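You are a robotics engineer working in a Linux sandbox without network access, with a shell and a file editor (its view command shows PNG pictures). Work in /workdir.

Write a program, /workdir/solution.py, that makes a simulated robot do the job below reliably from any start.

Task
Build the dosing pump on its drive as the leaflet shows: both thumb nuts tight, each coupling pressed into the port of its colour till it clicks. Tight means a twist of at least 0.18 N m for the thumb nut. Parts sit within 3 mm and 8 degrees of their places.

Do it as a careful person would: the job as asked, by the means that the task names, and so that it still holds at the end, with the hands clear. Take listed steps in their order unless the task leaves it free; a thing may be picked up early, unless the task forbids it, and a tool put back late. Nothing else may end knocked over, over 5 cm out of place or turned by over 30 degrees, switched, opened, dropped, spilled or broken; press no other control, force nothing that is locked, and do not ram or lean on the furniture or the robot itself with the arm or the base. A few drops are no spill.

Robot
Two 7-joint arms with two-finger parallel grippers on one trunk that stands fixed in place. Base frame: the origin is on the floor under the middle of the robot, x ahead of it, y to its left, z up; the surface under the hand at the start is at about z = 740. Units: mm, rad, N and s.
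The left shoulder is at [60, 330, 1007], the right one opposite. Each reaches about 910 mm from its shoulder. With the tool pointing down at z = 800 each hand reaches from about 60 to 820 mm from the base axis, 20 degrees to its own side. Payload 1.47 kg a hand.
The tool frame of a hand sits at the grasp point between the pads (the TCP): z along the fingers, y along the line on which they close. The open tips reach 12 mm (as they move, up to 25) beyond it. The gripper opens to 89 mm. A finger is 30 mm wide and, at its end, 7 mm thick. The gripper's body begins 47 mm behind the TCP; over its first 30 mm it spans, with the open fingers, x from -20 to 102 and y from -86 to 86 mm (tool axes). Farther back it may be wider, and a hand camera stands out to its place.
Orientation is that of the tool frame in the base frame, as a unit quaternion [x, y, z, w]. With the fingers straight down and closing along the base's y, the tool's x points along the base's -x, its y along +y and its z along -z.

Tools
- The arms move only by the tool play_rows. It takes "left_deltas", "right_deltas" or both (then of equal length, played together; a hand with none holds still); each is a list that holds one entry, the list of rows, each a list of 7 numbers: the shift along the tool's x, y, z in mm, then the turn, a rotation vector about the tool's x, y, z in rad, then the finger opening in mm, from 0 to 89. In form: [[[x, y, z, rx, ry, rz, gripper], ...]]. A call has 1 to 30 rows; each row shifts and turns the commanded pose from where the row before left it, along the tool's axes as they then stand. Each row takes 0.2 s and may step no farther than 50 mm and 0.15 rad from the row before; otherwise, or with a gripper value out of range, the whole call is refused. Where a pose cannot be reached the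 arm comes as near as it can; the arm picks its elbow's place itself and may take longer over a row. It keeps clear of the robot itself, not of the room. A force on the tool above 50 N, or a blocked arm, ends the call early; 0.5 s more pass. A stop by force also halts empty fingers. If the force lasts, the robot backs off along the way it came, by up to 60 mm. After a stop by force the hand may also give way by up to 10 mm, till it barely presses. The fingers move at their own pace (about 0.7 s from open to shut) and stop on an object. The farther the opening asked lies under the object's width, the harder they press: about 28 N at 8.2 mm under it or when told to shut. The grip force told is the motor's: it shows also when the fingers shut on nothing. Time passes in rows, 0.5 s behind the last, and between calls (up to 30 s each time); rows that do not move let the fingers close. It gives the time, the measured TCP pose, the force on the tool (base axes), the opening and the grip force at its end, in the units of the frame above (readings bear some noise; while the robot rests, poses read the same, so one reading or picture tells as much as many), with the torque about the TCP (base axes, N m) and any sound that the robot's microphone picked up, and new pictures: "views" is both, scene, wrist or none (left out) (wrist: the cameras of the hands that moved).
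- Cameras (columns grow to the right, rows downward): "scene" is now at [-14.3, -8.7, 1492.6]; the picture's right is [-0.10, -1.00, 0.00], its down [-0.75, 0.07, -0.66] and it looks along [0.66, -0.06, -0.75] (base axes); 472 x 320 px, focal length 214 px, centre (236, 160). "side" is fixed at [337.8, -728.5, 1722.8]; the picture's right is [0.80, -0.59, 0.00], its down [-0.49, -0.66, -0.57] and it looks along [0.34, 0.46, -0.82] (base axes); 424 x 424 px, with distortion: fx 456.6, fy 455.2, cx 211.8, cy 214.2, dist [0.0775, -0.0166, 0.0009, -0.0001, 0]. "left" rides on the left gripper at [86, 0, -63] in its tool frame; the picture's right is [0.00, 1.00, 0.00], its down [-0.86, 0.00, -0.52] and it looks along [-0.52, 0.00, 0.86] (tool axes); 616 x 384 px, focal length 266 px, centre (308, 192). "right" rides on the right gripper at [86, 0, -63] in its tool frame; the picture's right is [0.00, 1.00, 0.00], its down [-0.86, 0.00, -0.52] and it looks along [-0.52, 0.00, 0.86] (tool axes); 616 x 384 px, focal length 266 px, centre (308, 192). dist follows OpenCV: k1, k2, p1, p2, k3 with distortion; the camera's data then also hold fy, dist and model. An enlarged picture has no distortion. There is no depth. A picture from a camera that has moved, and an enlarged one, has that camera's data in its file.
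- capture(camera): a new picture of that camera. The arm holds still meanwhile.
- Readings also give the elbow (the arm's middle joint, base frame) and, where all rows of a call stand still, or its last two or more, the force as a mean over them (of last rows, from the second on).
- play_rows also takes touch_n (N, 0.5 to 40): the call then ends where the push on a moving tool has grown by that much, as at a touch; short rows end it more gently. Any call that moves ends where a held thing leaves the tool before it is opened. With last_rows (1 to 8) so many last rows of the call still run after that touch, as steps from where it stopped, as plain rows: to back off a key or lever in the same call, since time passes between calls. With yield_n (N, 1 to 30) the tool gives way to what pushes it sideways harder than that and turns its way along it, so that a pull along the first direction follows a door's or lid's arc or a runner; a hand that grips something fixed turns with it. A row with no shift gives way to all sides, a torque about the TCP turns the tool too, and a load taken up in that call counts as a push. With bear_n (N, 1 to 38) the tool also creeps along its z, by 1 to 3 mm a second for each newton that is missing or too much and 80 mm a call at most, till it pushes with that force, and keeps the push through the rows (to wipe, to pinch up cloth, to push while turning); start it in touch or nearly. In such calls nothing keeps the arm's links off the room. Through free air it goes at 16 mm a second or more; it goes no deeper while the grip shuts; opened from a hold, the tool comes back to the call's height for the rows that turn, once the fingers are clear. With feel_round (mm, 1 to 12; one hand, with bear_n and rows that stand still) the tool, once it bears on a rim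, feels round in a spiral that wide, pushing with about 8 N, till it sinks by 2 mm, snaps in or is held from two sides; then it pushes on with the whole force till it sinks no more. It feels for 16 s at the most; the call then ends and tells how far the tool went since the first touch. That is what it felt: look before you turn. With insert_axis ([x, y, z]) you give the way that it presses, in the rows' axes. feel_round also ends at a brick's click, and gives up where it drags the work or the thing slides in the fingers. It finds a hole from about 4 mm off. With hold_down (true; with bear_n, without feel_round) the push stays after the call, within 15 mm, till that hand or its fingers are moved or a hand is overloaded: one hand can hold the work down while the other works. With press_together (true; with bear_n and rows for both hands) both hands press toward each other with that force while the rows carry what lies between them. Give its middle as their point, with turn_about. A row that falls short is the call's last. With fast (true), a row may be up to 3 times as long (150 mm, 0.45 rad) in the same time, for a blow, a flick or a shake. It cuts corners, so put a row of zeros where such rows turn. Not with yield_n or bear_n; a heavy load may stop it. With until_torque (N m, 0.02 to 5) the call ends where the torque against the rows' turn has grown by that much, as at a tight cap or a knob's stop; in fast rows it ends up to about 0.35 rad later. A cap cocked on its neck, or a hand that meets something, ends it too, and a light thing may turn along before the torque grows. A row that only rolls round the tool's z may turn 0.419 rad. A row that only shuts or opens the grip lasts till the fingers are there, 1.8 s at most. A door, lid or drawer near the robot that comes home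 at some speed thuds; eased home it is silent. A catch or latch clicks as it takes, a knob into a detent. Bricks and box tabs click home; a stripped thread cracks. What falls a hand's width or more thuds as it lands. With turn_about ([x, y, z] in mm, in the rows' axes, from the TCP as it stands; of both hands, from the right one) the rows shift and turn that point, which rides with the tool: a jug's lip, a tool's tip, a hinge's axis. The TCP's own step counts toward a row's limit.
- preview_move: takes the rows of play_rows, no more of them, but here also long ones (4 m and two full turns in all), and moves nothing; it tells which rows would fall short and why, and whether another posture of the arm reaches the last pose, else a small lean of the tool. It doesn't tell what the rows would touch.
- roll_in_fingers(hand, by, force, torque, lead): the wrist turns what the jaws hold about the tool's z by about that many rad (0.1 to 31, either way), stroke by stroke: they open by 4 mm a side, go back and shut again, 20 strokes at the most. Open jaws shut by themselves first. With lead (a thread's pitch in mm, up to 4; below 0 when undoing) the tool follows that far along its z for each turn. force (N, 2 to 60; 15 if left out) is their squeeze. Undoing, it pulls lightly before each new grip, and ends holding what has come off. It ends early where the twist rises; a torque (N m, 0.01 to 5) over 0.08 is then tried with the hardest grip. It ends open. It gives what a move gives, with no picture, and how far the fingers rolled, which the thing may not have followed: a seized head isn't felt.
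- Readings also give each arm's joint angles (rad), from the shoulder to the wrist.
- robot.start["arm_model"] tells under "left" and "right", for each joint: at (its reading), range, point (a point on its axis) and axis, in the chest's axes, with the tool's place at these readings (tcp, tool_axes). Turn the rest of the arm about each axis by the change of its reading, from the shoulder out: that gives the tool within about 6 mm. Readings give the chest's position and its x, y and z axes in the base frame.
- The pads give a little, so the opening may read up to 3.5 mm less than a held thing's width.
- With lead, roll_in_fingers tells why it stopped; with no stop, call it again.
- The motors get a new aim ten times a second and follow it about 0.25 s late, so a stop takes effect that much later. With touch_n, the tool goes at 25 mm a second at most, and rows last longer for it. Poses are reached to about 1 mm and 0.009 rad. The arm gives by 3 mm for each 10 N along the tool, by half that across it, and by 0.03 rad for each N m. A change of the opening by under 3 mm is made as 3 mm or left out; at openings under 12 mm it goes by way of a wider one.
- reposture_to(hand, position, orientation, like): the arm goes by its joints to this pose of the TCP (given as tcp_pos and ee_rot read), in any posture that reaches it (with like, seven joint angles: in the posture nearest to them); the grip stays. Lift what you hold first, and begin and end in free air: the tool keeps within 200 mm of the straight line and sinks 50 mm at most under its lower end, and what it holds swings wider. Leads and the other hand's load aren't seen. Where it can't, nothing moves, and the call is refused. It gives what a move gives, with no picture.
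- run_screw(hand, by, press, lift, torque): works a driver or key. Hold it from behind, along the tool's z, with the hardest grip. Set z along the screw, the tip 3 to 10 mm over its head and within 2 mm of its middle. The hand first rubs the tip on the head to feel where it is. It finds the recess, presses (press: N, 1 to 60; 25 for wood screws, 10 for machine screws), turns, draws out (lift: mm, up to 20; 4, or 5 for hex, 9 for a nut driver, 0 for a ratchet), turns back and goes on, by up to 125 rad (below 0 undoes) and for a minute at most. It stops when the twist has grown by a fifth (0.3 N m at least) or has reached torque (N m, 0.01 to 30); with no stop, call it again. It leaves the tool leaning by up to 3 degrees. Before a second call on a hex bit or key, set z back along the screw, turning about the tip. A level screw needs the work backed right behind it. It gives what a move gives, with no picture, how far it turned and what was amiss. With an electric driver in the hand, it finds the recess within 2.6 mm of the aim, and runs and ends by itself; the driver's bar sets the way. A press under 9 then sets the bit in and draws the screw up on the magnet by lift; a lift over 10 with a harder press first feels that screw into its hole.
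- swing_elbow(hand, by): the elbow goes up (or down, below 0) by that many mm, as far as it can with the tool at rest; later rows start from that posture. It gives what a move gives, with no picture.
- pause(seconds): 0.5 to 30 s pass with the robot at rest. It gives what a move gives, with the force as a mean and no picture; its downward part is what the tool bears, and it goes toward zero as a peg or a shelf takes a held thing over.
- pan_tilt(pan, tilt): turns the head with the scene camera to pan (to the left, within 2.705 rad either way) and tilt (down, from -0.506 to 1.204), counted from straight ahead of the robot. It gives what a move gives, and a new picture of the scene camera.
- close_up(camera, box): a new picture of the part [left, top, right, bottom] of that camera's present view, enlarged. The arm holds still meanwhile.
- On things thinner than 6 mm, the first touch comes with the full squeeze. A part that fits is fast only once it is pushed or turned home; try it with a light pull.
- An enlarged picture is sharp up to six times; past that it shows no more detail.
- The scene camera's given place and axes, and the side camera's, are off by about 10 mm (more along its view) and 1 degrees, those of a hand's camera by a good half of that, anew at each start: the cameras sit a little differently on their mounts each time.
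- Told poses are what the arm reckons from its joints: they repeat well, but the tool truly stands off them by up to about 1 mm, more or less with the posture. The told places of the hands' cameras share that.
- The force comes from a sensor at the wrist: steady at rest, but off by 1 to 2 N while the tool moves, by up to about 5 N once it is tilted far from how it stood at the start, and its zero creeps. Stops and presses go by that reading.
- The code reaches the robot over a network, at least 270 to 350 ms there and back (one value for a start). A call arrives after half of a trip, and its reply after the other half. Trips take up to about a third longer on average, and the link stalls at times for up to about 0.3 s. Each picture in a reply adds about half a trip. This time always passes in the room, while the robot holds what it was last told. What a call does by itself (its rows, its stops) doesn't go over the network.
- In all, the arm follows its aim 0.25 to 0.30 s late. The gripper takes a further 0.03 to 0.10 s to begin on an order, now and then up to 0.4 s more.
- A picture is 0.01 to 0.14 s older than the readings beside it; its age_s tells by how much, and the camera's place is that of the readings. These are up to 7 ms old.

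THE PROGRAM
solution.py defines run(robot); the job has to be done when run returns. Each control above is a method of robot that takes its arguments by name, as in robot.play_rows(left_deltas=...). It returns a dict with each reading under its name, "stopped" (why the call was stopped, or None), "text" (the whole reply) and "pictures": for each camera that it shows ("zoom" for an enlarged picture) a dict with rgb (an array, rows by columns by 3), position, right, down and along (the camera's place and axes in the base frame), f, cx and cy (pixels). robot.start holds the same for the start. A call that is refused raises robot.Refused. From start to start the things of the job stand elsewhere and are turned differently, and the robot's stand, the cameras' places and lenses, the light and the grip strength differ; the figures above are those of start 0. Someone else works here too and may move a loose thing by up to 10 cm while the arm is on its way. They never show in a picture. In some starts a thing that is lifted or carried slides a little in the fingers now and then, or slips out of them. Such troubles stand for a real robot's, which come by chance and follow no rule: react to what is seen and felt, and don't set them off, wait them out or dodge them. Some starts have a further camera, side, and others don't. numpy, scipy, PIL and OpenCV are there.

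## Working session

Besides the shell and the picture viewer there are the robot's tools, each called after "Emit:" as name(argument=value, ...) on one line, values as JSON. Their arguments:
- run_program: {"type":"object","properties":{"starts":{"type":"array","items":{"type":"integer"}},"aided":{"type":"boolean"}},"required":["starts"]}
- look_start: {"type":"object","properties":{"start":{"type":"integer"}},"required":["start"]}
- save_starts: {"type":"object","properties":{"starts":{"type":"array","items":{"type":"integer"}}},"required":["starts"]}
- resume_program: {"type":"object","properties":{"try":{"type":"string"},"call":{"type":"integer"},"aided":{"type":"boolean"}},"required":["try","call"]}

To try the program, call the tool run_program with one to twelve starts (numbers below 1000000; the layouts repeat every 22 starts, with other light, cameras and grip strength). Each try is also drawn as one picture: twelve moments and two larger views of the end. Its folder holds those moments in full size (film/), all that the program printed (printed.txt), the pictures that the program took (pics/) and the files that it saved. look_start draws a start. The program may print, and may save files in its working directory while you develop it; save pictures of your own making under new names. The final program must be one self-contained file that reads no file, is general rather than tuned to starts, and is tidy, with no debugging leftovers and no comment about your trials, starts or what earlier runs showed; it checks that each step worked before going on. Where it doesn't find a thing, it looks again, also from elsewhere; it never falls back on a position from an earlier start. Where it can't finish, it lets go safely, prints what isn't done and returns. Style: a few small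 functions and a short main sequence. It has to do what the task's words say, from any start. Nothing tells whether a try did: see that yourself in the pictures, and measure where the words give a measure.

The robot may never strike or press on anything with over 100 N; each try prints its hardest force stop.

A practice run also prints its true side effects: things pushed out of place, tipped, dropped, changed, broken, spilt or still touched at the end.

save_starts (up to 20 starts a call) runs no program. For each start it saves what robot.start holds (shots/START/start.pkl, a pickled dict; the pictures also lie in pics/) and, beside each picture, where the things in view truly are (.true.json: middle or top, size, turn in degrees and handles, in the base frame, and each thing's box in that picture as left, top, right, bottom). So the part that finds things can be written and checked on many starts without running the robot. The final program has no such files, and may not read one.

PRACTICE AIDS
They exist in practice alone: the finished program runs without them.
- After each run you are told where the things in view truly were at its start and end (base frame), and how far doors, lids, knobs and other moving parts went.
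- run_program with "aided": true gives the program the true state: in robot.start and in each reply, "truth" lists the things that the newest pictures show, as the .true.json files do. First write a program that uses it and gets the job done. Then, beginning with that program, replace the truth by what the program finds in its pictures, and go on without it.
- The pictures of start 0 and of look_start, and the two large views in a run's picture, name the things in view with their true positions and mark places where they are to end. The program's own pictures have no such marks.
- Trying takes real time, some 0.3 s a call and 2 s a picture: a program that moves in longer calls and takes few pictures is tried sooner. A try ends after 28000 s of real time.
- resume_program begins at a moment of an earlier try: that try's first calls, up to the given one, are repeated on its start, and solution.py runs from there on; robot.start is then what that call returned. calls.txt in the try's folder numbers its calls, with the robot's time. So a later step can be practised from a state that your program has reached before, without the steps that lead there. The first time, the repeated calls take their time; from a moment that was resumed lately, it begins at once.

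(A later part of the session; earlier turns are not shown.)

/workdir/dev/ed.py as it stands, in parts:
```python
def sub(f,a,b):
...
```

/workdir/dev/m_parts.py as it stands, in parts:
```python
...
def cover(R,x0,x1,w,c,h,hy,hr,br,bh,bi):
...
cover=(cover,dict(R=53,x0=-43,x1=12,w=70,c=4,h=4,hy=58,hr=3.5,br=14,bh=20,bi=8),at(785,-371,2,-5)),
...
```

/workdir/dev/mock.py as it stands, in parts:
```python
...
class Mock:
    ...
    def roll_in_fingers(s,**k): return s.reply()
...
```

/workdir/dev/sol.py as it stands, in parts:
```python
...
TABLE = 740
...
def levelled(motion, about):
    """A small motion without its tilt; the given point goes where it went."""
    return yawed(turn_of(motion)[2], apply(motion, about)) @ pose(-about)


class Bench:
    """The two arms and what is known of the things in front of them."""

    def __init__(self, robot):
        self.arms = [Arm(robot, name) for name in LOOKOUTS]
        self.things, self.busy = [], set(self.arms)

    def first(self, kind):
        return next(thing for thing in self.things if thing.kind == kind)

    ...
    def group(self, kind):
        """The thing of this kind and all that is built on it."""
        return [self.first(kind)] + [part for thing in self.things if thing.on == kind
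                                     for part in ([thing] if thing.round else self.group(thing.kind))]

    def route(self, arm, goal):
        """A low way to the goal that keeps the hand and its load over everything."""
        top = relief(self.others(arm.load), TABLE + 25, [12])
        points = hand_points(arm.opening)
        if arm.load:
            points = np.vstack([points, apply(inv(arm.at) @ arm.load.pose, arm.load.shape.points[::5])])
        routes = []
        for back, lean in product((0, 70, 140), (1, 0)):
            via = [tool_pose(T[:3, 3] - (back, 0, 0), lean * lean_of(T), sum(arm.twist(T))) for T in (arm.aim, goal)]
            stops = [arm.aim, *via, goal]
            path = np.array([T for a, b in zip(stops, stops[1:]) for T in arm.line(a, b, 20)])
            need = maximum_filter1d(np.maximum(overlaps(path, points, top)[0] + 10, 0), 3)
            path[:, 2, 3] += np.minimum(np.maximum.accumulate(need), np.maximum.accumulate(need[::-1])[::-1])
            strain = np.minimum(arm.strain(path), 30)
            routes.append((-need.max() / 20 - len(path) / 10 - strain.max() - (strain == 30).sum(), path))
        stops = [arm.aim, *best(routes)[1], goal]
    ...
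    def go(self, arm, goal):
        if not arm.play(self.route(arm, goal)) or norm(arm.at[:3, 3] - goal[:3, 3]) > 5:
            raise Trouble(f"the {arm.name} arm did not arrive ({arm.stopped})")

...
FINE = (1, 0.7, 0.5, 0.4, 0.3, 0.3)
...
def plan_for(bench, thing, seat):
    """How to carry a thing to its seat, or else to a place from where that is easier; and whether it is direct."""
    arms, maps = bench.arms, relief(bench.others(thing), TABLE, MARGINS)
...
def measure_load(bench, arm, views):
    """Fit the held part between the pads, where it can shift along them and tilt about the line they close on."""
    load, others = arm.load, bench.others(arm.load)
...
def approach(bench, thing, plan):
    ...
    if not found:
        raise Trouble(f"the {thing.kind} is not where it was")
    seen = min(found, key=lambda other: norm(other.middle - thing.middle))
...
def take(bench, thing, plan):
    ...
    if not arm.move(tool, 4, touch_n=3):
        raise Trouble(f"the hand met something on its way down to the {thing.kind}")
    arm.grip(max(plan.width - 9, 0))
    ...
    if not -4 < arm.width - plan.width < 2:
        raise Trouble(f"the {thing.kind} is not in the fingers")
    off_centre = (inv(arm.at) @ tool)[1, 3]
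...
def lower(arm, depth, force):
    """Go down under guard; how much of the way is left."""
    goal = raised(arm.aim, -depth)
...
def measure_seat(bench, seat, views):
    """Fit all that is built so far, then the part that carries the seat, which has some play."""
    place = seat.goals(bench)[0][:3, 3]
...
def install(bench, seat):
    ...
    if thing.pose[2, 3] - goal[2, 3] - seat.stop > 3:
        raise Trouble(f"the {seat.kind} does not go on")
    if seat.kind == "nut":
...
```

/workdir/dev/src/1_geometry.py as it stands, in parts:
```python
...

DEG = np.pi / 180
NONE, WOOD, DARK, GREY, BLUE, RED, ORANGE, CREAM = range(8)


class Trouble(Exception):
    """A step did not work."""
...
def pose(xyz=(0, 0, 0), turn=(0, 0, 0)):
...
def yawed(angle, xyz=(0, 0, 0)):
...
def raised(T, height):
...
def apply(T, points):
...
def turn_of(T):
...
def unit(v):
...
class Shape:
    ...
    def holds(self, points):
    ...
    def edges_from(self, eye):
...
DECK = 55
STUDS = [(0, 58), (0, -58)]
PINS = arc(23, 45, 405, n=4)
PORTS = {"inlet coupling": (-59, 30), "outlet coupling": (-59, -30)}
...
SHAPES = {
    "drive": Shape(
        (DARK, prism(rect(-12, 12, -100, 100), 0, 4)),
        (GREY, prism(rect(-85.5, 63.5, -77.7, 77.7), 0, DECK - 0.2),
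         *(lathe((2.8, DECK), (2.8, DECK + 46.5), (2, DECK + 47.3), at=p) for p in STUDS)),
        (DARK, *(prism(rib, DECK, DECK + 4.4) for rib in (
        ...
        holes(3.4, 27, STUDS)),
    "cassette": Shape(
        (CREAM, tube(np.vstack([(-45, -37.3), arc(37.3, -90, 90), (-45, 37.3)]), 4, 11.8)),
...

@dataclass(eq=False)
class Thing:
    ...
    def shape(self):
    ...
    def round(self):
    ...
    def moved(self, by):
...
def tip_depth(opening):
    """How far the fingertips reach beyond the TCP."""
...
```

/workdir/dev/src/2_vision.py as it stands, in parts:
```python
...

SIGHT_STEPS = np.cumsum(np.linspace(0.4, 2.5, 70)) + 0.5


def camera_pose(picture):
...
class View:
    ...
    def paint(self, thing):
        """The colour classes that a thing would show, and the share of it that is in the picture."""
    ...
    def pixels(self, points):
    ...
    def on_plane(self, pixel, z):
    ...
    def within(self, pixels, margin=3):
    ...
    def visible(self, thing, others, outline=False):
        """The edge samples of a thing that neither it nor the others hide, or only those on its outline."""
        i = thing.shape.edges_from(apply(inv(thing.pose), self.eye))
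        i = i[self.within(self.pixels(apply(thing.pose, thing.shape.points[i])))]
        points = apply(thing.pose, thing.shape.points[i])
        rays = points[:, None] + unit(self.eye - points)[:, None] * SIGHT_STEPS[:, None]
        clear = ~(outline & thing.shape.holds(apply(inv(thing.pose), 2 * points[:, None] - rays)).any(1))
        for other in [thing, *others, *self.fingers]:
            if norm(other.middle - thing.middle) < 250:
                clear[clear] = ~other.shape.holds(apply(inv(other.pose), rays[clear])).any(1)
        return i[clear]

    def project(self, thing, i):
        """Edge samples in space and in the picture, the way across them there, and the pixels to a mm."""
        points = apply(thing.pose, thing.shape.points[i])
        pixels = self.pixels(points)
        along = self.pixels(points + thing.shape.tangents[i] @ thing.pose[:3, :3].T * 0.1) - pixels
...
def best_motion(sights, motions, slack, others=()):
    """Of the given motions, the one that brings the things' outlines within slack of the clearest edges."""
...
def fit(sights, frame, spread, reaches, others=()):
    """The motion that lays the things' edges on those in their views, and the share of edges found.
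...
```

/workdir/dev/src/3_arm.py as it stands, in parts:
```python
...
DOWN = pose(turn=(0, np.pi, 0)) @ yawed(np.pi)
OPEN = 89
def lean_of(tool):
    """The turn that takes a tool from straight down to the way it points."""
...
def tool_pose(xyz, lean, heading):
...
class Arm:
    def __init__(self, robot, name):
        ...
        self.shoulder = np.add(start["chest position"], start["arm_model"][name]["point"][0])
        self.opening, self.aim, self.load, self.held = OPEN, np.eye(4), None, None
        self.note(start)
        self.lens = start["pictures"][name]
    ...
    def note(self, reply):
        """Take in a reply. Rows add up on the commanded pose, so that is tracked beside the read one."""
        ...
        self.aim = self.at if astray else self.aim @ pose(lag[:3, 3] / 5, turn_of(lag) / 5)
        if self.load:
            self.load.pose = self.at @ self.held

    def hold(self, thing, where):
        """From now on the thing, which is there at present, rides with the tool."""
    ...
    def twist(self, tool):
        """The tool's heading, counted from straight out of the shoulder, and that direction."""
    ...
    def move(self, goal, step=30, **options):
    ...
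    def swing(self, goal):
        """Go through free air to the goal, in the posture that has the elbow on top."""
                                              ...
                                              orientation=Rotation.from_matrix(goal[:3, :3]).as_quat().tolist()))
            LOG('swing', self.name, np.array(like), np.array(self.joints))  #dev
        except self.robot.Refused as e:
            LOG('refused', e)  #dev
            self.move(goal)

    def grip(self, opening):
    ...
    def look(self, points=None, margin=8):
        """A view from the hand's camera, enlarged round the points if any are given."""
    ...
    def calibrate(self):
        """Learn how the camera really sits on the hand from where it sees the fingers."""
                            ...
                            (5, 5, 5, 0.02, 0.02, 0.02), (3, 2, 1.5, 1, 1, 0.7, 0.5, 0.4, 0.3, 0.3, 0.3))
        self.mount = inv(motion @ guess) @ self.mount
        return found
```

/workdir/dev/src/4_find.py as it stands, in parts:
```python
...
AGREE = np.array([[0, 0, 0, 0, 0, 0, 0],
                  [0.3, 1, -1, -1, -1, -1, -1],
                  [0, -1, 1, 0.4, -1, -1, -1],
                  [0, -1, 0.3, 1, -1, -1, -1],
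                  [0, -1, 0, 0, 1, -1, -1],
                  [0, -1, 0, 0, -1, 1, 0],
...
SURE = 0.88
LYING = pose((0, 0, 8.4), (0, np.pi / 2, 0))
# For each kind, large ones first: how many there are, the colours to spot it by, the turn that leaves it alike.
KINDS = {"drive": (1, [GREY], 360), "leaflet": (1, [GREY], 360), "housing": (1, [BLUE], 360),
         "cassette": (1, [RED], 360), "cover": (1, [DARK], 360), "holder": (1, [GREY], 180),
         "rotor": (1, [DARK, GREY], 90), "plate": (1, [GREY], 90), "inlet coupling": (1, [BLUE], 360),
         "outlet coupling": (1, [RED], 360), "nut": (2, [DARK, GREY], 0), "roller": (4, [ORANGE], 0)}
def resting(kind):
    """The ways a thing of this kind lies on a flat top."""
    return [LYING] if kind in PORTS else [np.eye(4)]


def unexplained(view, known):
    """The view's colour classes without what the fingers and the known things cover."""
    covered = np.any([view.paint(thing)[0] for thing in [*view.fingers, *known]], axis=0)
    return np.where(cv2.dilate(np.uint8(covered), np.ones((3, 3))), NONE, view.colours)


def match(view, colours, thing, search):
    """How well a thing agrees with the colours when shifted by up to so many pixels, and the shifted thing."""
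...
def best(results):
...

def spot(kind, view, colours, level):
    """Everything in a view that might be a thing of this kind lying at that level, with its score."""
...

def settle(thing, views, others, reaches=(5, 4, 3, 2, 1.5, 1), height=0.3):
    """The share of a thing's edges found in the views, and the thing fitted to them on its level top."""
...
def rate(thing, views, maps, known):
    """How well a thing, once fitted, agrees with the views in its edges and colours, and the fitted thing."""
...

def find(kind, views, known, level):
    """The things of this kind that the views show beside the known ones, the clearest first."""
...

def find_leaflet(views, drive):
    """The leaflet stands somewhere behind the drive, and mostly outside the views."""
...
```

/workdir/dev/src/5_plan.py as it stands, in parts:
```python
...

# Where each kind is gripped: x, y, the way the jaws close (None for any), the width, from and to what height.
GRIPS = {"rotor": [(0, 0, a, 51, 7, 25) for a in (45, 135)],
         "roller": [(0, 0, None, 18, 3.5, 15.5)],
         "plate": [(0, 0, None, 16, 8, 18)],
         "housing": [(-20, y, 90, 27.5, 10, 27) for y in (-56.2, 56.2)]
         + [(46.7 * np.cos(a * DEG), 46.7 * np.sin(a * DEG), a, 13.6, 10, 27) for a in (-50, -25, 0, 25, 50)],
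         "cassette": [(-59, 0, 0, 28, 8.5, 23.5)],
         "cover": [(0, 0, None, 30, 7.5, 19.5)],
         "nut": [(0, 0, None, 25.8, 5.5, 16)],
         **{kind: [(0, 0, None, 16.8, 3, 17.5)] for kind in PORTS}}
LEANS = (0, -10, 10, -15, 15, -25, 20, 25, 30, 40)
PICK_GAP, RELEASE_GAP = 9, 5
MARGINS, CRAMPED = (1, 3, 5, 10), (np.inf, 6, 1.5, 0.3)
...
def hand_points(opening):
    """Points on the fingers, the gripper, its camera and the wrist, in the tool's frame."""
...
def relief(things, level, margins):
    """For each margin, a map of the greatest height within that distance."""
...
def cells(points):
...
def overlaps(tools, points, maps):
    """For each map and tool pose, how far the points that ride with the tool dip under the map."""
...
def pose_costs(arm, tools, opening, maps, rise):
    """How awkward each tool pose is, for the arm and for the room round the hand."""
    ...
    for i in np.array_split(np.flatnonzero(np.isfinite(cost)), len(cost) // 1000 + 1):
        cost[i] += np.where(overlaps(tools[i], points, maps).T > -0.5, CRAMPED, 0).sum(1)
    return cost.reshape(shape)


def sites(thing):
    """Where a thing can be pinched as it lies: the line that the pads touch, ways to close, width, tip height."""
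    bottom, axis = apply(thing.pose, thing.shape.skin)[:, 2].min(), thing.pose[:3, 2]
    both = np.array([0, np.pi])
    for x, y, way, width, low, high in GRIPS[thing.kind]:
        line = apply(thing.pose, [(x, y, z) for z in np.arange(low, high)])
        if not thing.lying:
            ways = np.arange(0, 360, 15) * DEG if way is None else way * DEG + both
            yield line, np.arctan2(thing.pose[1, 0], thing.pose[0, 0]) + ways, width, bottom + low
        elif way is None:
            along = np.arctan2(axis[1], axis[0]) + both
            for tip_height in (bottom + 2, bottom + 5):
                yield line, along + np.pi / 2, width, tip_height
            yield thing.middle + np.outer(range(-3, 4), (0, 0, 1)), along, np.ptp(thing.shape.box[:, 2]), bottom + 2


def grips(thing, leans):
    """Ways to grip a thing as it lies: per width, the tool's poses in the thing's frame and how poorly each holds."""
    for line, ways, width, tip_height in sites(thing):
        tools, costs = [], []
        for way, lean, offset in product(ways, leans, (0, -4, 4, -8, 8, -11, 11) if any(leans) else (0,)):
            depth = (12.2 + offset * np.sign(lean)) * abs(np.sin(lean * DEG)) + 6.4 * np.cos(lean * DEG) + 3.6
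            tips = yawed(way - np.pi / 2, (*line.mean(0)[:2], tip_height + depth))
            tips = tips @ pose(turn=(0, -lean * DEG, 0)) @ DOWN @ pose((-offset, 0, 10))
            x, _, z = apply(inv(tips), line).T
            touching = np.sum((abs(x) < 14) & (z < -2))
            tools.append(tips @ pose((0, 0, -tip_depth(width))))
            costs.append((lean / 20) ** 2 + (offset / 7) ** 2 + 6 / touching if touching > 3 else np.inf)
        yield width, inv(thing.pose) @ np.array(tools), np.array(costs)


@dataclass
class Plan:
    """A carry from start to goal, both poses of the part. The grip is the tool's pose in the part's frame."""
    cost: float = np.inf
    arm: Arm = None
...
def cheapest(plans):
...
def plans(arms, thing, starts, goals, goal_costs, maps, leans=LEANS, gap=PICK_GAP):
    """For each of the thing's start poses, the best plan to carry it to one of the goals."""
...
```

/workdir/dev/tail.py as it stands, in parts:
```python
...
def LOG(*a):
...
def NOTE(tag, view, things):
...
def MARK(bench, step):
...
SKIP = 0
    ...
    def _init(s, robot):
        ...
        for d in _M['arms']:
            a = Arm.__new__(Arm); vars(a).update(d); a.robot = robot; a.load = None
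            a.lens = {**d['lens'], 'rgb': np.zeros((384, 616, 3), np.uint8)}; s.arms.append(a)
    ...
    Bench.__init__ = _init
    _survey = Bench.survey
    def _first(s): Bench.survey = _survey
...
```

```bash
cd /workdir/dev; cp -r src /tmp/src_old; python3 - <<'E'
from ed import sub
# vision: shared line-of-sight test, colour check
sub('2_vision.py','''        i = thing.shape.edges_from(apply(inv(thing.pose), self.eye))
        i = i[self.within(self.pixels(apply(thing.pose, thing.shape.points[i])))]
        points = apply(thing.pose, thing.shape.points[i])
        rays = points[:, None] + unit(self.eye - points)[:, None] * SIGHT_STEPS[:, None]
        clear = ~(outline & thing.shape.holds(apply(inv(thing.pose), 2 * points[:, None] - rays)).any(1))
        for other in [thing, *others, *self.fingers]:
            if norm(other.middle - thing.middle) < 250:
                clear[clear] = ~other.shape.holds(apply(inv(other.pose), rays[clear])).any(1)
        return i[clear]
''','''        i = thing.shape.edges_from(apply(inv(thing.pose), self.eye))
        return i[self.in_sight(thing, thing.shape.points[i], others, outline)]

    def in_sight(self, thing, points, others, outline=False):
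        points = apply(thing.pose, points)
        rays = points[:, None] + unit(self.eye - points)[:, None] * SIGHT_STEPS[:, None]
        clear = self.within(self.pixels(points))
        if outline:
            clear &= ~thing.shape.holds(apply(inv(thing.pose), 2 * points[:, None] - rays)).any(1)
        for other in [thing, *others, *self.fingers]:
            if norm(other.middle - thing.middle) < 250:
                clear[clear] = ~other.shape.holds(apply(inv(other.pose), rays[clear])).any(1)
        return clear
''')
sub('3_arm.py','''        self.opening, self.aim, self.load, self.held = OPEN, np.eye(4), None, None
''','''        self.opening, self.aim, self.calibrated = OPEN, np.eye(4), False
        self.load = self.held = self.origin = None
        self.failed = []
''')
sub('3_arm.py','''        if self.load:
            self.load.pose = self.at @ self.held
''','''        if self.load and self.width < self.opening + 3:
            lost, self.load = self.load, None
            lost.pose = raised(lost.pose, TABLE - lost.pose[2, 3])
            raise Trouble(f"the {lost.kind} slipped out of the fingers")
        if self.load:
            self.load.pose = self.at @ self.held
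''')
sub('3_arm.py','''        self.mount = inv(motion @ guess) @ self.mount
        return found
''','''        LOG('calibrated', self.name, found)  #dev
        if found > 0.25:
            self.mount, self.calibrated = inv(motion @ guess) @ self.mount, True
''')
sub('3_arm.py','''            LOG('swing', self.name, np.array(like), np.array(self.joints))  #dev
        except self.robot.Refused as e:
            LOG('refused', e)  #dev
''','''        except self.robot.Refused:
            LOG('refused swing')  #dev
''')
sub('1_geometry.py','DEG = np.pi / 180\n','DEG = np.pi / 180\nTABLE = 740\n')

# finding
s=open('src/4_find.py').read()
s=s.replace('''LYING = pose((0, 0, 8.4), (0, np.pi / 2, 0))
''','')
s=s.replace('''    """The ways a thing of this kind lies on a flat top."""
    return [LYING] if kind in PORTS else [np.eye(4)]


def unexplained(view, known):
    """The view's colour classes without what the fingers and the known things cover."""
    covered = np.any([view.paint(thing)[0] for thing in [*view.fingers, *known]], axis=0)
    return np.where(cv2.dilate(np.uint8(covered), np.ones((3, 3))), NONE, view.colours)
''','''    """The ways a thing of this kind comes to rest on a flat top, the usual one first."""
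    tips = {"roller": (0, 90), "nut": (0, 90, 180), **dict.fromkeys(PORTS, (90,))}.get(kind, (0,))
    poses = [pose(turn=(0, a * DEG, 0)) @ pose(-SHAPES[kind].middle * (0, 0, 1)) for a in tips]
    return [raised(T, -apply(T, SHAPES[kind].points)[:, 2].min()) for T in poses]


def unexplained(view, known, kind=None):
    """The view's colour classes without what the fingers and the known things cover.

    If a kind is given, its colours are kept where they show on a thing of other colours.
    """
    def covered(things):
        return cv2.dilate(np.uint8(np.any([view.paint(thing)[0] for thing in things], axis=0)), np.ones((3, 3))) > 0

    hidden = covered([*view.fingers, *known])
    if kind:
        colour = KINDS[kind][1][0]
        alike = [view.paint(thing)[0] == colour for thing in [*view.fingers, *known]]
        hidden &= (view.colours != colour) | np.any(alike, axis=0) & (colour == DARK)
    return np.where(hidden, NONE, view.colours)


def shows(view, thing, others):
    """The share of a thing's visible skin that has the thing's colours in the view."""
    step = len(thing.shape.skin) // 1500 + 1
    skin, colours = thing.shape.skin[::step], thing.shape.colours[::step]
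    seen = view.in_sight(thing, skin, others)
    x, y = view.pixels(apply(thing.pose, skin[seen])).round().astype(int).T
    right = AGREE[colours[seen], view.colours[y, x]] > 0
    return np.mean([right[colours[seen] == colour].mean() for colour in set(colours[seen])] or 0)
''')
a=s.index('def spot('); b=s.index('def settle(')
s=s[:a]+'''def spot(kind, rest, view, colours, ground):
    """Everything in a view that might be a thing of this kind resting that way on the ground, with its score."""
    _, classes, alike = KINDS[kind]
    _, _, stats, centres = cv2.connectedComponentsWithStats(np.uint8(np.isin(colours, classes)))
    patch = apply(rest, SHAPES[kind].skin[np.isin(SHAPES[kind].colours, classes)])
    footprint = np.unique(patch[:, :2].round(), axis=0)
    anchor = np.r_[footprint.mean(0), np.percentile(patch[:, 2], 70)]
    turns = range(0, 360 if abs(rest[2, 2]) < 0.5 else alike or 1, 10)
    for area, centre in zip(stats[1:, cv2.CC_STAT_AREA], centres[1:]):
        ray = view.on_plane(centre, np.arange(TABLE + 110, TABLE - 1, -1)[:, None] + anchor[2])
        level = ground[cells(ray)][np.argmax(ground[cells(ray)] >= ray[:, 2] - anchor[2] - 0.5)]
        place = view.on_plane(centre, level + anchor[2])
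        scale = view.f / max(1, (place - view.eye) @ view.pose[:3, 2])
        if 0.3 < area / scale ** 2 / len(footprint) < 3.5:
            tries = [Thing(kind, yawed(a * DEG, place) @ pose(-anchor) @ rest) for a in turns]
            yield best(match(view, colours, thing, int(area ** 0.5 / 4) + 2) for thing in tries)


'''+s[b:]
a=s.index('def find('); b=s.index('def find_leaflet(')
s=s[:a]+'''def distinct(results):
    """The scored things, the best first, without those that stand in the place of a better one."""
    kept = []
    for score, thing in sorted(results, key=lambda result: -result[0]):
        if all(norm(thing.middle - other.middle) > 12 for _, other in kept):
            kept.append((score, thing))
    return kept


def find(kind, views, known, on_things=False):
    """The things of this kind that the views show beside the known ones, or also on them; the clearest first."""
    maps = [unexplained(view, known, kind if on_things else None) for view in views]
    ground, = relief(known if on_things else [], TABLE, [0])
    rated = []
    for n, rest in enumerate(resting(kind)):
        spotted = [result for pair in zip(views, maps) for result in spot(kind, rest, *pair, ground)]
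        for _, thing in distinct(result for result in spotted if result[0] > 0.3):
            turns = range(0, 90, 15) if kind == "rotor" else [0]
            score, thing = best(rate(Thing(kind, thing.pose @ yawed(a * DEG)), views, maps, known) for a in turns)
            rated.append((score - 0.05 * n, thing))
    LOG('  find', kind, [(round(float(s), 2), t.middle.round().tolist(), round(t.pose[2, 2])) for s, t in sorted(rated, key=lambda r: -r[0])][:7])  #dev
    return [thing for score, thing in distinct(rated) if score > SURE]


'''+s[b:]
s+='''

def find_shaft(view, drive):
    """The square shaft may stand at any turn."""
    centre = drive.pose @ pose((0, 0, DECK))
    found, motion = best((found, motion @ turn) for turn in (centre @ yawed(a * DEG) for a in range(0, 90, 10))
                         for motion, found in [fit([(view, Thing("shaft", turn))], centre, (0.5, 0.5, 0.3, 1e-3, 1e-3, 0.2), FINE)])
    LOG('shaft', found, (inv(centre) @ motion)[:3, 3], turn_of(inv(centre) @ motion)[2] / DEG)  #dev
    return Thing("shaft", motion, "drive")
'''
open('src/4_find.py','w').write(s)
sub('2_vision.py','SIGHT_STEPS = np.cumsum(np.linspace(0.4, 2.5, 70)) + 0.5\n','SIGHT_STEPS = np.cumsum(np.linspace(0.4, 2.5, 70)) + 0.5\nFINE = (1, 0.7, 0.5, 0.4, 0.3, 0.3)\n')

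# planning
sub('5_plan.py','''# Where each kind is gripped: x, y, the way the jaws close (None for any), the width, from and to what height.''',
'''# Where each kind is gripped: x, y, the way the jaws close (None for any), the width, from and to what height.''')
sub('5_plan.py','''"nut": [(0, 0, None, 25.8, 5.5, 16)],
         **{kind: [(0, 0, None, 16.8, 3, 17.5)] for kind in PORTS}}''','''"nut": [(0, 0, None, 25.7, 6, 16.5)],
         **dict.fromkeys(PORTS, [(0, 0, None, 16.8, 3, 17.5), (0, 0, None, 9, 22, 28)])}''')
sub('5_plan.py','''        cost[i] += np.where(overlaps(tools[i], points, maps).T > -0.5, CRAMPED, 0).sum(1)
''','''        cost[i] += np.where(overlaps(tools[i], points, maps).T > -0.5, CRAMPED, 0).sum(1)
    for failed in arm.failed:
        cost += 8 * (norm((tools - failed)[:, :3] * (30, 30, 30, 1), axis=(1, 2)) < 15)
''')
s=open('src/5_plan.py').read()
a=s.index('def sites('); b=s.index('@dataclass')
s=s[:a]+'''def sites(thing):
    """Where a thing can be pinched as it lies: the line that the pads touch, ways to close, width, tip height."""
    bottom, axis = apply(thing.pose, thing.shape.points)[:, 2].min(), thing.pose[:3, 2]
    along = np.arctan2(axis[1], axis[0]) + np.array([0, np.pi])
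    for x, y, way, width, low, high in GRIPS[thing.kind]:
        line = apply(thing.pose, [(x, y, z) for z in np.arange(low, high)])
        if thing.lying:
            yield from ((line, along + np.pi / 2, width, bottom + height) for height in (2, 5))
        else:
            ways = np.arange(0, 360, 15) if way is None else np.array([way, way + 180])
            yield line, np.arctan2(*thing.pose[1::-1, 0]) + ways * DEG, width, max(line[:, 2].min(), bottom + 2)
    if thing.lying:
        yield thing.middle + np.outer(range(-3, 4), (0, 0, 1)), along, np.ptp(thing.shape.box[:, 2]), bottom + 2


def grips(thing, leans):
    """Ways to grip a thing as it lies: per width, the tool's poses in the thing's frame and how poorly each holds."""
    body = apply(thing.pose, thing.shape.points[::7])
    for line, ways, width, tip_height in sites(thing):
        tools, costs = [], []
        for way, lean, offset in product(ways, leans, (0, -4, 4, -8, 8, -11, 11)):
            depth = (12.2 + offset * np.sign(lean)) * abs(np.sin(lean * DEG)) + 6.4 * np.cos(lean * DEG) + 3.6
            tips = yawed(way - np.pi / 2, (*line.mean(0)[:2], tip_height + depth))
            tips = tips @ pose(turn=(0, -lean * DEG, 0)) @ DOWN @ pose((-offset, 0, 10))
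            x, _, z = apply(inv(tips), line).T
            touching = np.sum((abs(x) < 14) & (z < -2))
            x, y, z = apply(inv(tips), body).T
            if touching > 3 and not np.any((abs(x) < 16) & (z < 0) & (abs(abs(y) - width / 2 - 4.5) < 2.5)):
                tools.append(tips @ pose((0, 0, -tip_depth(width))))
                costs.append((lean / 20) ** 2 + (offset / 7) ** 2 + 6 / touching + 4 * (width < 10))
        if tools:
            yield width, inv(thing.pose) @ np.array(tools), np.array(costs)


'''+s[b:]
open('src/5_plan.py','w').write(s)
E
cat > src/6_job.py <<'E'


# ---------------------------------------------------------------- the bench

LOOKOUTS = {"left": [(560, 240), (790, 260), (770, 0), (540, 0)],
            "right": [(560, -470), (790, -490), (770, -240), (540, -240)]}


def levelled(motion, about):
    """A small motion without its tilt; the given point goes where it went."""
    return yawed(turn_of(motion)[2], apply(motion, about)) @ pose(-about)


class Bench:
    """The two arms and what is known of the things in front of them."""

    def __init__(self, robot):
        self.arms = [Arm(robot, name) for name in LOOKOUTS]
        self.things, self.busy = [], set(self.arms)

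    def first(self, kind):
        return next(thing for thing in self.things if thing.kind == kind)

    def loose(self, kind):
        return [thing for thing in self.things if thing.kind == kind and not thing.on]

    def others(self, thing):
        return [other for other in self.things if other is not thing]

    def missing(self, kind):
        return KINDS[kind][0] - sum(thing.kind == kind for thing in self.things)

    def group(self, kind):
        """The thing of this kind and all that is built on it."""
        return [self.first(kind)] + [part for thing in self.things if thing.on == kind
                                     for part in ([thing] if thing.round else self.group(thing.kind))]

    def route(self, arm, goal):
        """A low way to the goal that keeps the hand and its load over everything."""
        top = relief(self.others(arm.load), TABLE + 25, [12])
        points = hand_points(arm.opening)
        if arm.load:
            points = np.vstack([points, apply(arm.held, arm.load.shape.points[::5])])
        routes = []
        for back, lean in product((0, 70, 140), (1, 0)):
            via = [tool_pose(T[:3, 3] - (back, 0, 0), lean * lean_of(T), sum(arm.twist(T))) for T in (arm.aim, goal)]
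            stops = [arm.aim, *via, goal]
            path = np.array([T for a, b in zip(stops, stops[1:]) for T in arm.line(a, b, 20)])
            need = maximum_filter1d(np.maximum(overlaps(path, points, top)[0] + 10, 0), 3)
            path[:, 2, 3] += np.minimum(np.maximum.accumulate(need), np.maximum.accumulate(need[::-1])[::-1])
            strain = np.minimum(arm.strain(path), 30)
            routes.append((-need.max() / 20 - len(path) / 10 - strain.max() - (strain == 30).sum(), path))
        stops = [arm.aim, *best(routes)[1], goal]
        return [T for a, b in zip(stops, stops[1:]) for T in arm.line(a, b, 45)]

    def park(self, arms):
        for arm in [arm for arm in arms if arm in self.busy]:
            rest = tool_pose((540, 540 * arm.side, TABLE + 190), (0, 0, 0), 0)
            if arm.at[2, 3] < rest[2, 3]:
                arm.play(self.route(arm, rest))
            arm.swing(rest)
            self.busy.remove(arm)

    def use(self, arm):
        self.park([other for other in self.arms if other is not arm])
        self.busy.add(arm)

    def travel(self, arm, goal):
        self.use(arm)
        if not arm.play(self.route(arm, goal)) or norm(arm.at[:3, 3] - goal[:3, 3]) > 5:
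            raise Trouble(f"the {arm.name} arm did not arrive ({arm.stopped})")

    def look_down(self, arm, x, y):
        self.use(arm)
        arm.swing(pose((x, y, TABLE + 380)) @ yawed(-np.pi / 2) @ DOWN @ inv(arm.mount))
        if not arm.calibrated:
            arm.calibrate()
        elif arm.opening != OPEN:
            arm.grip(OPEN)
        return arm.look()

    def hover_over(self, point, opening, rise, ignoring=None):
        """Bring the handier arm's fingertips, upright, to so much above a point; that arm."""
        tools = np.array([tool_pose(point + (0, 0, tip_depth(opening)), (0, 0, 0), a * DEG) for a in range(0, 360, 15)])
        maps = relief(self.others(ignoring), TABLE, MARGINS)
        _, arm, tool = best((0.5 * (arm in self.busy) - cost, arm, tool) for arm in self.arms
                            for cost, tool in zip(pose_costs(arm, tools, opening, maps, rise), tools))
        arm.opening = opening
        self.travel(arm, raised(tool, rise))
        return arm

    def identify(self, views):
        """Place all that is not built in yet by what the views show."""
        self.things = [thing for thing in self.things if thing.on]
        for kind in filter(self.missing, KINDS):
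            if kind == "drive":
                self.things += [replace(drive, on="table") for drive in find(kind, views, [])[:1]]
            elif self.missing("drive"):
                return
            elif kind == "leaflet":
                self.things.append(replace(find_leaflet(views, self.first("drive")), on="table"))
            else:
                self.things += find(kind, views, self.things)[:self.missing(kind)]

    def survey(self, *wanted):
        """Look over the table, and again from other places while a wanted thing is missing."""
        for shift in ((0, 0), (-90, 110), (-40, -110)):
            views = [self.look_down(arm, *np.add(place, shift)) for arm in self.arms for place in LOOKOUTS[arm.name]]
            self.identify(views)
            for kind in filter(self.missing, wanted) if self.things else ():
                self.things += find(kind, views, self.things, on_things=True)[:self.missing(kind)]
            for v in views: NOTE('survey', v, self.things)  #dev
            if not any(map(self.missing, wanted)):
                break
        self.park(self.arms)


# ---------------------------------------------------------------- fetching a part

def clearings(bench, thing, rest):
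    """Poses in which a thing can be laid that way on the bare table in front of the drive."""
    top, = relief(bench.others(thing), TABLE, [int(norm(np.ptp(thing.shape.box, axis=0)) / 2) + 25])
    middle = bench.first("drive").pose[1, 3] / 2
    spots = [np.array([x, middle + y, TABLE]) for x in (480, 440, 400) for y in (0, -70, 70, -140, 140, -210, 210)]
    spots = [spot for spot in spots if top[cells(spot)] <= TABLE][:3]
    rest = pose(-apply(rest, thing.shape.middle) * (1, 1, 0)) @ rest
    return [yawed(a * DEG, spot) @ rest for spot in spots for a in range(0, 360, 30)]


def relays(bench, thing, goals, maps):
    """Plans to lay a thing somewhere else, or another way up, from where it is easier to build in."""
    usual, *unusual = resting(thing.kind)
    stops = clearings(bench, thing, usual)
    if not stops:
        return []
    onward = np.array([plan.cost + 3 for plan in plans(bench.arms, Thing(thing.kind, stops[0]), stops, goals, 0, maps)])
    if thing.pose[2, 2] < -0.5:
        stops, onward = clearings(bench, thing, unusual[0]), 30
    found = plans(bench.arms, thing, [thing.pose], stops, onward, maps)
    for drop in (3, 6) if thing.pose[2, 2] < usual[2, 2] - 0.5 else ():
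        found += plans(bench.arms, thing, [thing.pose], raised(np.array(stops), drop), onward + drop, maps)
    return found


def plan_for(bench, thing, seat):
    """How to carry a thing to its seat, or else to a place from where that is easier; and whether it is direct."""
    maps, goals = relief(bench.others(thing), TABLE, MARGINS), seat.goals(bench, seat.stop)
    direct, = plans(bench.arms, thing, [thing.pose], goals, 0, maps)
    plan = cheapest([direct, *(relays(bench, thing, goals, maps) if direct.cost > 8 else ())])
    return plan, plan is direct


def measure_load(bench, arm, views):
    """Fit the held part between the pads, where it can shift along them and tilt about the line they close on."""
    load, others = arm.load, bench.others(arm.load)
    frame = arm.at @ pose((0, 0, 12), (0, np.arctan2(arm.held[0, 2], arm.held[2, 2]), 0))
    spread = (2, 0.7, 2, 0.02, 0.06, 1e-3 if load.round else 0.06)

    def refit(start, reaches=FINE):
        motion, found = fit([(view, load.moved(start)) for view in views], frame, spread, reaches, others)
        return found - norm(apply(motion @ start, load.middle) - load.middle) / 150, motion @ start

    slides = product(range(-10, 11, 2), range(-10, 11, 2), range(-20, 21, 4))
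    slid = best_motion([(view, load) for view in views],
                       [frame @ pose((x, 0, z), (0, a * DEG, 0)) @ inv(frame) for x, z, a in slides], 1.5, others)
    rough = [refit(start, (3, 2, 1.5, 1))[1] for start in (np.eye(4), slid)]
    sight = unit(load.middle - views[0].eye)
    tries = [refit(start) for start in [np.eye(4), *(pose(sight * d) @ T for T in rough for d in (-4, 0, 4))]]
    found, motion = best(tries)
    arm.hold(load, motion @ load.pose)
    LOG('  load', found, (inv(frame) @ motion @ frame)[:3, 3], turn_of(inv(frame) @ motion @ frame) / DEG, np.array([t[0] for t in tries]))  #dev
    return found


def approach(bench, thing, plan):
    """Look at a thing from just above; False where it lies otherwise than planned for."""
    arm = plan.arm
    arm.opening = plan.opening
    bench.travel(arm, raised(plan.start @ plan.grip, 45))
    view, others = arm.look(), bench.others(thing)
    on_things = thing.middle[2] > TABLE + 16
    score, seen = rate(thing, [view], [unexplained(view, others, thing.kind if on_things else None)], others)
    LOG('  seen', score, seen.middle, seen.middle - thing.middle)  #dev
    NOTE('hover', view, [seen] + others)  #dev
    found = [seen] if score > SURE else find(thing.kind, [view], others, on_things)
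    if not found:
        raise Trouble(f"the {thing.kind} is not where it was")
    seen = min(found, key=lambda other: norm(other.middle - thing.middle))
    plan.start, thing.pose = seen.pose @ inv(thing.pose) @ plan.start, seen.pose
    return score > SURE


def take(bench, thing, plan):
    arm, tool = plan.arm, plan.start @ plan.grip
    arm.failed.append(tool)
    if not arm.move(tool, 4, touch_n=3):
        raise Trouble(f"the hand met something on its way down to the {thing.kind}")
    arm.grip(max(plan.width - 9, 0))
    LOG('  grip', arm.width, plan.width, arm.force)  #dev
    if not -4 < arm.width - plan.width < 2:
        raise Trouble(f"the {thing.kind} is not in the fingers")
    arm.failed.pop()
    off_centre = (inv(arm.at) @ tool)[1, 3]
    arm.hold(thing, pose(-off_centre * arm.at[:3, 1]) @ plan.start)
    arm.origin = thing.pose
    arm.move(raised(arm.aim, 35), 10)
    view = arm.look(apply(thing.pose, thing.shape.box), 25)
    measure_load(bench, arm, [view])
    NOTE('lifted', view, bench.things)  #dev


def lower(arm, depth, force):
    """Go down under guard; how much of the way is left."""
    goal = raised(arm.aim, -depth)
    arm.move(goal, 1.5, touch_n=force)
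    LOG('  lower', depth, 'left', arm.at[2, 3] - goal[2, 3], arm.force, bool(arm.stopped))  #dev
    return arm.at[2, 3] - goal[2, 3]


def let_go(arm):
    arm.load, arm.aim = None, arm.at
    arm.grip(min(arm.width + RELEASE_GAP + 1, OPEN))
    arm.move(raised(arm.aim, 30), 4, touch_n=4)
    LOG('  away', arm.force, arm.stopped)  #dev


def lay_down(bench, arm, goal):
    bench.travel(arm, raised(goal, 12) @ inv(arm.held))
    lower(arm, 15, 2)
    arm.load.pose = raised(goal, min(0, TABLE - apply(goal, arm.load.shape.points)[:, 2].min()))
    let_go(arm)


def fetch(bench, seat):
    """Get a part for the seat into a hand, in a grip that suits the seat; the plan that was followed."""
    for _ in range(8):
        options = [(thing, *plan_for(bench, thing, seat)) for thing in bench.loose(seat.kind)]
        if not any(plan.arm for _, plan, _ in options):
            raise Trouble(f"found no {seat.kind} that a hand can take")
        thing, plan, direct = min(options, key=lambda option: option[1].cost)
        LOG(seat.kind, thing.middle, plan.arm.name, 'cost', plan.cost, 'width', plan.width, 'lean', norm(lean_of(thing.pose @ plan.grip)) / DEG, 'direct' if direct else 'relay')  #dev
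        if approach(bench, thing, plan):
            take(bench, thing, plan)
            if direct:
                return plan
            lay_down(bench, plan.arm, plan.goal)
    raise Trouble(f"got no good grip on the {seat.kind}")


# ---------------------------------------------------------------- building a part in

@dataclass
class Seat:
    """Where a part goes on another thing.

    Above that place it begins to slide on at the height entry, comes to rest at stop until it is
    fastened, and counts as on below limit.
    """
    kind: str
    base: str
    at: tuple
    entry: float
    stop: float = 0
    limit: float = 3
    fasten: object = None
    part: Thing = None

    def goals(self, bench, height=0):
        alike = KINDS[self.kind][2] if self.kind not in PORTS else 0
        return [raised(bench.first(self.base).pose, height) @ yawed(a * DEG, self.at)
                for a in range(0, 360, alike or 15)]

    def height(self, bench, part):
        return part.pose[2, 3] - self.goals(bench)[0][2, 3]


def measure_seat(bench, seat, views):
    """Fit all that is built so far, then the part that carries the seat, which has some play."""
    place = seat.goals(bench)[0][:3, 3]
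    stages = [("drive", place, (2, 2, 0.3, 0.01, 0.01, 0.02), (3, 2, 1.5, *FINE))]
    if seat.base in ("rotor", "cassette"):
        play = 1 if seat.base == "cassette" else 0.3
        stages += [(seat.base, bench.first(seat.base).middle, (play, play, 0.1, 1e-3, 1e-3, 0.1), (2, 1.5, *FINE))]
    for kind, about, spread, reaches in stages:
        group = bench.group(kind)
        motion, found = fit([(view, thing) for view in views for thing in group], pose(about), spread, reaches, bench.things)
        LOG('  seat', kind, found, apply(motion, about) - about, turn_of(motion) / DEG)  #dev
        for thing in group:
            thing.pose = levelled(motion, about) @ thing.pose
        for view in views:
            view.pose = levelled(motion, about) @ inv(motion) @ view.pose
            view.eye = view.pose[:3, 3]
    for v in views: NOTE('seat', v, bench.things)  #dev


def align(bench, arm, seat, turn):
    """Bring the held part just over its seat, by pictures that show both."""
    load = arm.load

    def over(gap):
        return seat.goals(bench, seat.entry + gap)[turn] @ inv(arm.held)

    bench.travel(arm, over(8))
    for _ in range(3):
        both = [apply(raised(load.pose, -h), load.shape.box) for h in (0, seat.entry + 8)]
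        views = [arm.look(np.vstack(both), 30), arm.look()]
        if measure_load(bench, arm, views) < 0.2:
            raise Trouble(f"cannot make out how the {seat.kind} sits in the fingers")
        measure_seat(bench, seat, views)
        change = inv(arm.at) @ over(8)
        LOG('  change', change[:3, 3], turn_of(change) / DEG)  #dev
        if norm(change[:3, 3]) < 4 and norm(turn_of(change)) < 4 * DEG:
            break
        arm.move(over(8), 5, touch_n=3)
    arm.move(over(2.5), 3, touch_n=3)
    LOG('  miss', over(2.5)[:3, 3] - arm.at[:3, 3], bool(arm.stopped))  #dev


def slide_on(bench, arm, seat):
    """Lower the held part, feeling round for the way in where it bears on a rim; whether it went on."""
    def rest():
        return seat.height(bench, arm.load) - seat.stop

    lower(arm, rest() + 3, 4)
    LOG('  seated', seat.height(bench, arm.load), np.array(arm.joints))  #dev
    if rest() > 2.5:
        arm.play([arm.aim] * 3, bear_n=14 if seat.kind in PORTS else 10, feel_round=4, insert_axis=(-arm.at[2, :3]).tolist())
        LOG('  feel', seat.height(bench, arm.load), arm.force, [l for l in arm.text.split('\n') if not l.startswith(('left_', 'right_', 'chest', 'head'))])  #dev
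    if rest() > 2.5:
        lower(arm, rest() + 3, 4)
    return seat.height(bench, arm.load) < seat.limit


def inspect(bench, arm, seat):
    """Look whether a part is on the seat; how high it stands there, or infinity if none shows."""
    bench.things, seat.part = bench.others(seat.part), None
    built, part = list(bench.things), Thing(seat.kind, seat.goals(bench)[0])
    views = [arm.look(np.vstack([apply(raised(part.pose, h), part.shape.box) for h in (0, seat.entry)]), 50), arm.look()]
    bench.things.append(part)
    measure_seat(bench, seat, views)
    bench.things, tries = built, []
    for start in (Thing(seat.kind, seat.goals(bench, h)[0]) for h in np.arange(0, seat.entry + 3, 3)):
        spread = (0.5, 0.5, 2, 0.02, 0.02, 1e-3 if part.round else 0.03)
        motion, found = fit([(view, start) for view in views], start.pose, spread, (1.5, *FINE), built)
        tries.append((found, start.moved(motion)))
    found, part = best(tries)
    height, colours = seat.height(bench, part), shows(views[1], part, built)
    LOG('  inspect', 'edges', found, 'colours', colours, 'height', height)  #dev
    for v in views: NOTE('after', v, built + [part])  #dev
    if found + colours < 0.85:
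        return np.inf
    if height < seat.limit:
        kept = height if seat.fasten and height > 2.5 else 0
        part = seat.part = Thing(seat.kind, seat.goals(bench, kept)[0], seat.base)
    bench.things.append(part)
    return height


def place(bench, seat):
    plan = fetch(bench, seat)
    arm, part = plan.arm, plan.arm.load
    turn = np.argmin([norm(turn_of(inv(goal) @ plan.goal)) for goal in seat.goals(bench)])
    for _ in range(3):
        align(bench, arm, seat, turn)
        if slide_on(bench, arm, seat):
            break
        arm.move(raised(arm.at, seat.entry + 8 - seat.height(bench, part)), 3)
    else:
        arm.failed.append(arm.origin @ plan.grip)
        raise Trouble(f"the {seat.kind} does not go on")
    let_go(arm)
    bench.things.remove(part)
    if inspect(bench, arm, seat) >= seat.limit:
        raise Trouble(f"the {seat.kind} does not sit in its place")


def tighten(bench, seat):
    """Run the nut down its stud till the twist is well over what counts as tight."""
    arm = bench.hover_over(apply(seat.part.pose, (0, 0, 5.5)), 36, 25, seat.part)
    if lower(arm, 25, 3) > 2:
        raise Trouble("the fingers do not get round the nut")
    for _ in range(5):
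        arm.note(arm.robot.roll_in_fingers(hand=arm.name, by=31, lead=1, torque=0.26))
        LOG('  roll', arm.at[:3, 3], arm.force, [l for l in arm.text.split('\n') if not l.startswith(('left_', 'right_', 'chest', 'head'))])  #dev
        if arm.stopped:
            break
    tight = "torque asked for" in (arm.stopped or "")
    arm.opening = max(arm.width, 36)
    arm.move(raised(arm.at, 30), 4, touch_n=4)
    if inspect(bench, arm, seat) > 2.5 or not tight:
        raise Trouble("the nut is not tight")


def press(bench, seat):
    """Press the coupling home with the shut fingertips, harder and harder till it clicks."""
    arm = bench.hover_over(apply(seat.part.pose, (0, 0, 33)), 0, 15, seat.part)
    lower(arm, 20, 3)
    for force in (18, 28, 38):
        arm.play([arm.aim] * 12, bear_n=force)
        clicked, top = "click" in arm.text, arm.at[2, 3] - tip_depth(0) - seat.goals(bench, 33)[0][2, 3]
        LOG('  press', top, arm.at[:3, 3], arm.force, [l for l in arm.text.split('\n') if not l.startswith(('left_', 'right_', 'chest', 'head'))])  #dev
        if clicked:
            break
    arm.move(raised(arm.at, 30), 5)
    if inspect(bench, arm, seat) > 2.5 or not (clicked or abs(top) < 2):
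        raise Trouble(f"the {seat.kind} has not clicked home")


# ---------------------------------------------------------------- the job

def free_hands(bench):
    """Put back what a hand still holds, and lift the hands off the work."""
    for arm in [arm for arm in bench.arms if arm in bench.busy]:
        NOTE('trouble', arm.look(), bench.things)  #dev
        if arm.load:
            try:
                lay_down(bench, arm, arm.origin)
            except Trouble:
                lower(arm, arm.at[2, 3] - TABLE, 2) if arm.load else None
        let_go(arm)
        arm.move(raised(arm.aim, 50), 10)


def recover(bench, seat):
    """Free the hands and find out anew where things are."""
    free_hands(bench)
    top = apply(seat.goals(bench)[0], SHAPES[seat.kind].middle) + (0, 0, seat.entry + 25)
    if inspect(bench, bench.hover_over(top, OPEN, 20), seat) == np.inf:
        bench.survey(seat.kind)


def build(bench, seat):
    """Do one step of the leaflet, with a fresh look and a new try after each trouble."""
    for attempt in range(TRIES):
        try:
            if attempt:
                recover(bench, seat)
            if not seat.part:
                place(bench, seat)
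            if seat.fasten:
                seat.fasten(bench, seat)
            return
        except (Trouble, bench.arms[0].robot.Refused) as trouble:
            LOG('TROUBLE', trouble)  #dev
            print(f"{seat.kind}, try {attempt + 1}: {trouble}")
    raise Trouble(f"gave up on the {seat.kind}")


def get_ready(bench):
    bench.survey(*KINDS)
    if bench.missing("drive"):
        raise Trouble("cannot find the drive")
    drive = bench.first("drive")
    arm = bench.hover_over(apply(drive.pose, (0, 0, DECK + 50)), OPEN, 20)
    view = arm.look()
    measure_seat(bench, Seat("shaft", "drive", (0, 0, DECK), 0), [view])
    view = arm.look(apply(drive.pose, (0, 0, DECK) + SHAPES["shaft"].box), 20)
    bench.things.append(find_shaft(view, drive))
    NOTE('shaft', view, bench.things)  #dev


TRIES = 8


def leaflet():
    return [Seat("rotor", "shaft", (0, 0, 0), 18),
            *(Seat("roller", "rotor", (*pin, 4), 22) for pin in PINS),
            Seat("plate", "rotor", (0, 0, 21), 5),
            Seat("housing", "drive", (0, 0, DECK), 47.5),
            Seat("cassette", "drive", (0, 0, DECK), 27),
            Seat("cover", "drive", (0, 0, DECK + 27), 20.5),
            *(Seat("nut", "drive", (*stud, DECK + 32), 15.5, 6, 9, tighten) for stud in STUDS),
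            *(Seat(kind, "cassette", (*port, 24), 14, 4, 10.5, press) for kind, port in PORTS.items())]


def run(robot):
    bench, steps = Bench(robot), leaflet()
    del steps[:SKIP]  #dev
    try:
        get_ready(bench)
        while steps:
            build(bench, steps[0])
            MARK(bench, 13 - len(steps))  #dev
            steps.pop(0)
    except (Trouble, robot.Refused) as trouble:
        print(f"Stopped: {trouble}. Not done: {', '.join(seat.kind for seat in steps)}.")
        free_hands(bench)
    bench.park(bench.arms)
E
python3 - <<'E'
s=open('tail.py').read()
a=s.index("    _survey = Bench.survey")
s=s[:a]+"    def get_ready(bench): pass\n"
s=s.replace("a.robot = robot; a.load = None","a.robot = robot; a.load = None; a.failed = []; a.calibrated = True")
open('tail.py','w').write(s)
E
./build.sh; python3 resume.py 18_1 8; cat mock.py | head -60
```

```text
1365 ../solution.py
1367 ../solution.py
018_start1 212
"""Kinematic rehearsal of the job on known layouts: min-norm IK, no vision, no contact."""
import sys,time; sys.path.insert(0,'/workdir/dev')
from kin import *
import sol
ST=pickle.load(open('/workdir/shots/0/start.pkl','rb'))
class Mock:
    class Refused(Exception): pass
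    def __init__(s):
        s.start=ST; s.K={n:K(ST,n) for n in ('left','right')}; s.q={n:k.q0.copy() for n,k in s.K.items()}
        s.cmd={n:k.T0.copy() for n,k in s.K.items()}; s.w={'left':89,'right':89}; s.reset()
    def reset(s): s.worst=dict(err=0,dev=0,lim=0,q2=9,q6=9,top=0,rows=0)
    def reply(s):
        r=dict(stopped=None,text='heard: click twist')
        for n in s.K:
            T=s.cmd[n]; r.update({n+'_tcp_pos':T[:3,3].copy(),n+'_ee_rot':Rotation.from_matrix(T[:3,:3]).as_quat(),n+'_width':s.w[n],n+'_contact_force':[0,0,0],n+'_joint angles':s.q[n].copy()})
        return r
    def play_rows(s,**k):
        n=list(k)[0].split('_')[0]; arm=next(a for a in s.bench.arms if a.name==n); w=s.worst
        for row in k[n+'_deltas'][0]:
            assert norm(row[:3])<=50 and norm(row[3:6])<=.15,row
            s.cmd[n]=s.cmd[n]@pose(row[:3],row[3:6]); s.w[n]=row[6]; w['rows']+=1
            if norm(row[:6])>1e-6:
                q=s.q[n]=s.K[n].ik(s.q[n],s.cmd[n],n=3,lam=3e-3)
                w['err']=max(w['err'],norm(s.K[n].fk(q)[0][:3,3]-s.cmd[n][:3,3])); w['lim']=max(w['lim'],abs(q[[0,2,4,6]]).max())
                w['dev']=max(w['dev'],abs(q-arm.posture(s.cmd[n][None])[0][0]).max()); w['q2']=min(w['q2'],q[1]); w['q6']=min(w['q6'],q[5])
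                if arm.load: w['top']=max(w['top'],arm.load.middle[2]-740,(s.cmd[n]@arm.held)[2,3]-740)
        return s.reply()
    def reposture_to(s,hand,position,orientation,like):
        s.cmd[hand]=pose(position,Rotation.from_quat(orientation).as_rotvec()); s.q[hand]=s.K[hand].ik(np.array(like),s.cmd[hand]); return s.reply()
    def roll_in_fingers(s,**k): return s.reply()
def rehearse(world,verbose=False):
    R=Mock(); b=R.bench=Bench(R); b.things=[Thing(k,p.copy()) for k,p in world if k!='shaft']; b.things.append(Thing('shaft',b.first('drive').pose@pose((0,0,DECK)),'drive'))
    b.park(b.arms); out=[]
    def fake_take(bench,thing,plan):
        arm=plan.arm; arm.opening=plan.opening; tool=plan.start@plan.grip
        bench.travel(arm,raised(tool,45)); arm.move(tool,10); arm.grip(plan.width); arm.hold(thing,plan.start); arm.move(raised(tool,35),10)
    for seat in STEPS:
        R.reset(); txt=''
        try:
            for n in range(4):
                thing,plan,direct=choose(b,seat); arm=plan.arm
                txt+=f"{arm.name[0]}{plan.cost:.0f}/{norm(lean_of(thing.pose@plan.grip))/DEG:.0f}"+('s' if plan.opening>plan.width+PICK_GAP else '')+('' if direct else '>')
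                fake_take(b,thing,plan)
                goal=plan.goal
                b.travel(arm,raised(goal,12 if not direct else seat.entry+8-seat.stop)@inv(arm.held)); arm.move(goal@inv(arm.held),10); let_go(arm)
                if direct: break
            thing.on=seat.base
            if seat.kind in PORTS: press(b,arm,thing,raised(goal,-seat.stop))
            thing.pose=raised(goal,-seat.stop)
        except Trouble as t:
            txt+=' TROUBLE '+str(t)
        w=R.worst; flag=''.join(f' {k}={w[k]:.2f}' for k,bad in dict(err=w['err']>1,dev=w['dev']>.9,lim=w['lim']>2.85,q2=w['q2']<-.2,q6=w['q6']<.2,top=w['top']>165).items() if bad)
        out.append(f"{seat.kind[:3]} {txt}"+(f'[{flag}]' if flag else ''))
    return ' | '.join(out)
def worlds():
    W={}
    for f in sorted(glob.glob('/workdir/dev/worlds*.pkl')): W.update({int(k.split('start')[1])%22:v for k,v in pickle.load(open(f,'rb')).items()})
    return dict(sorted(W.items()))
if __name__=='__main__':
    sol.LOG=lambda *a:None
```

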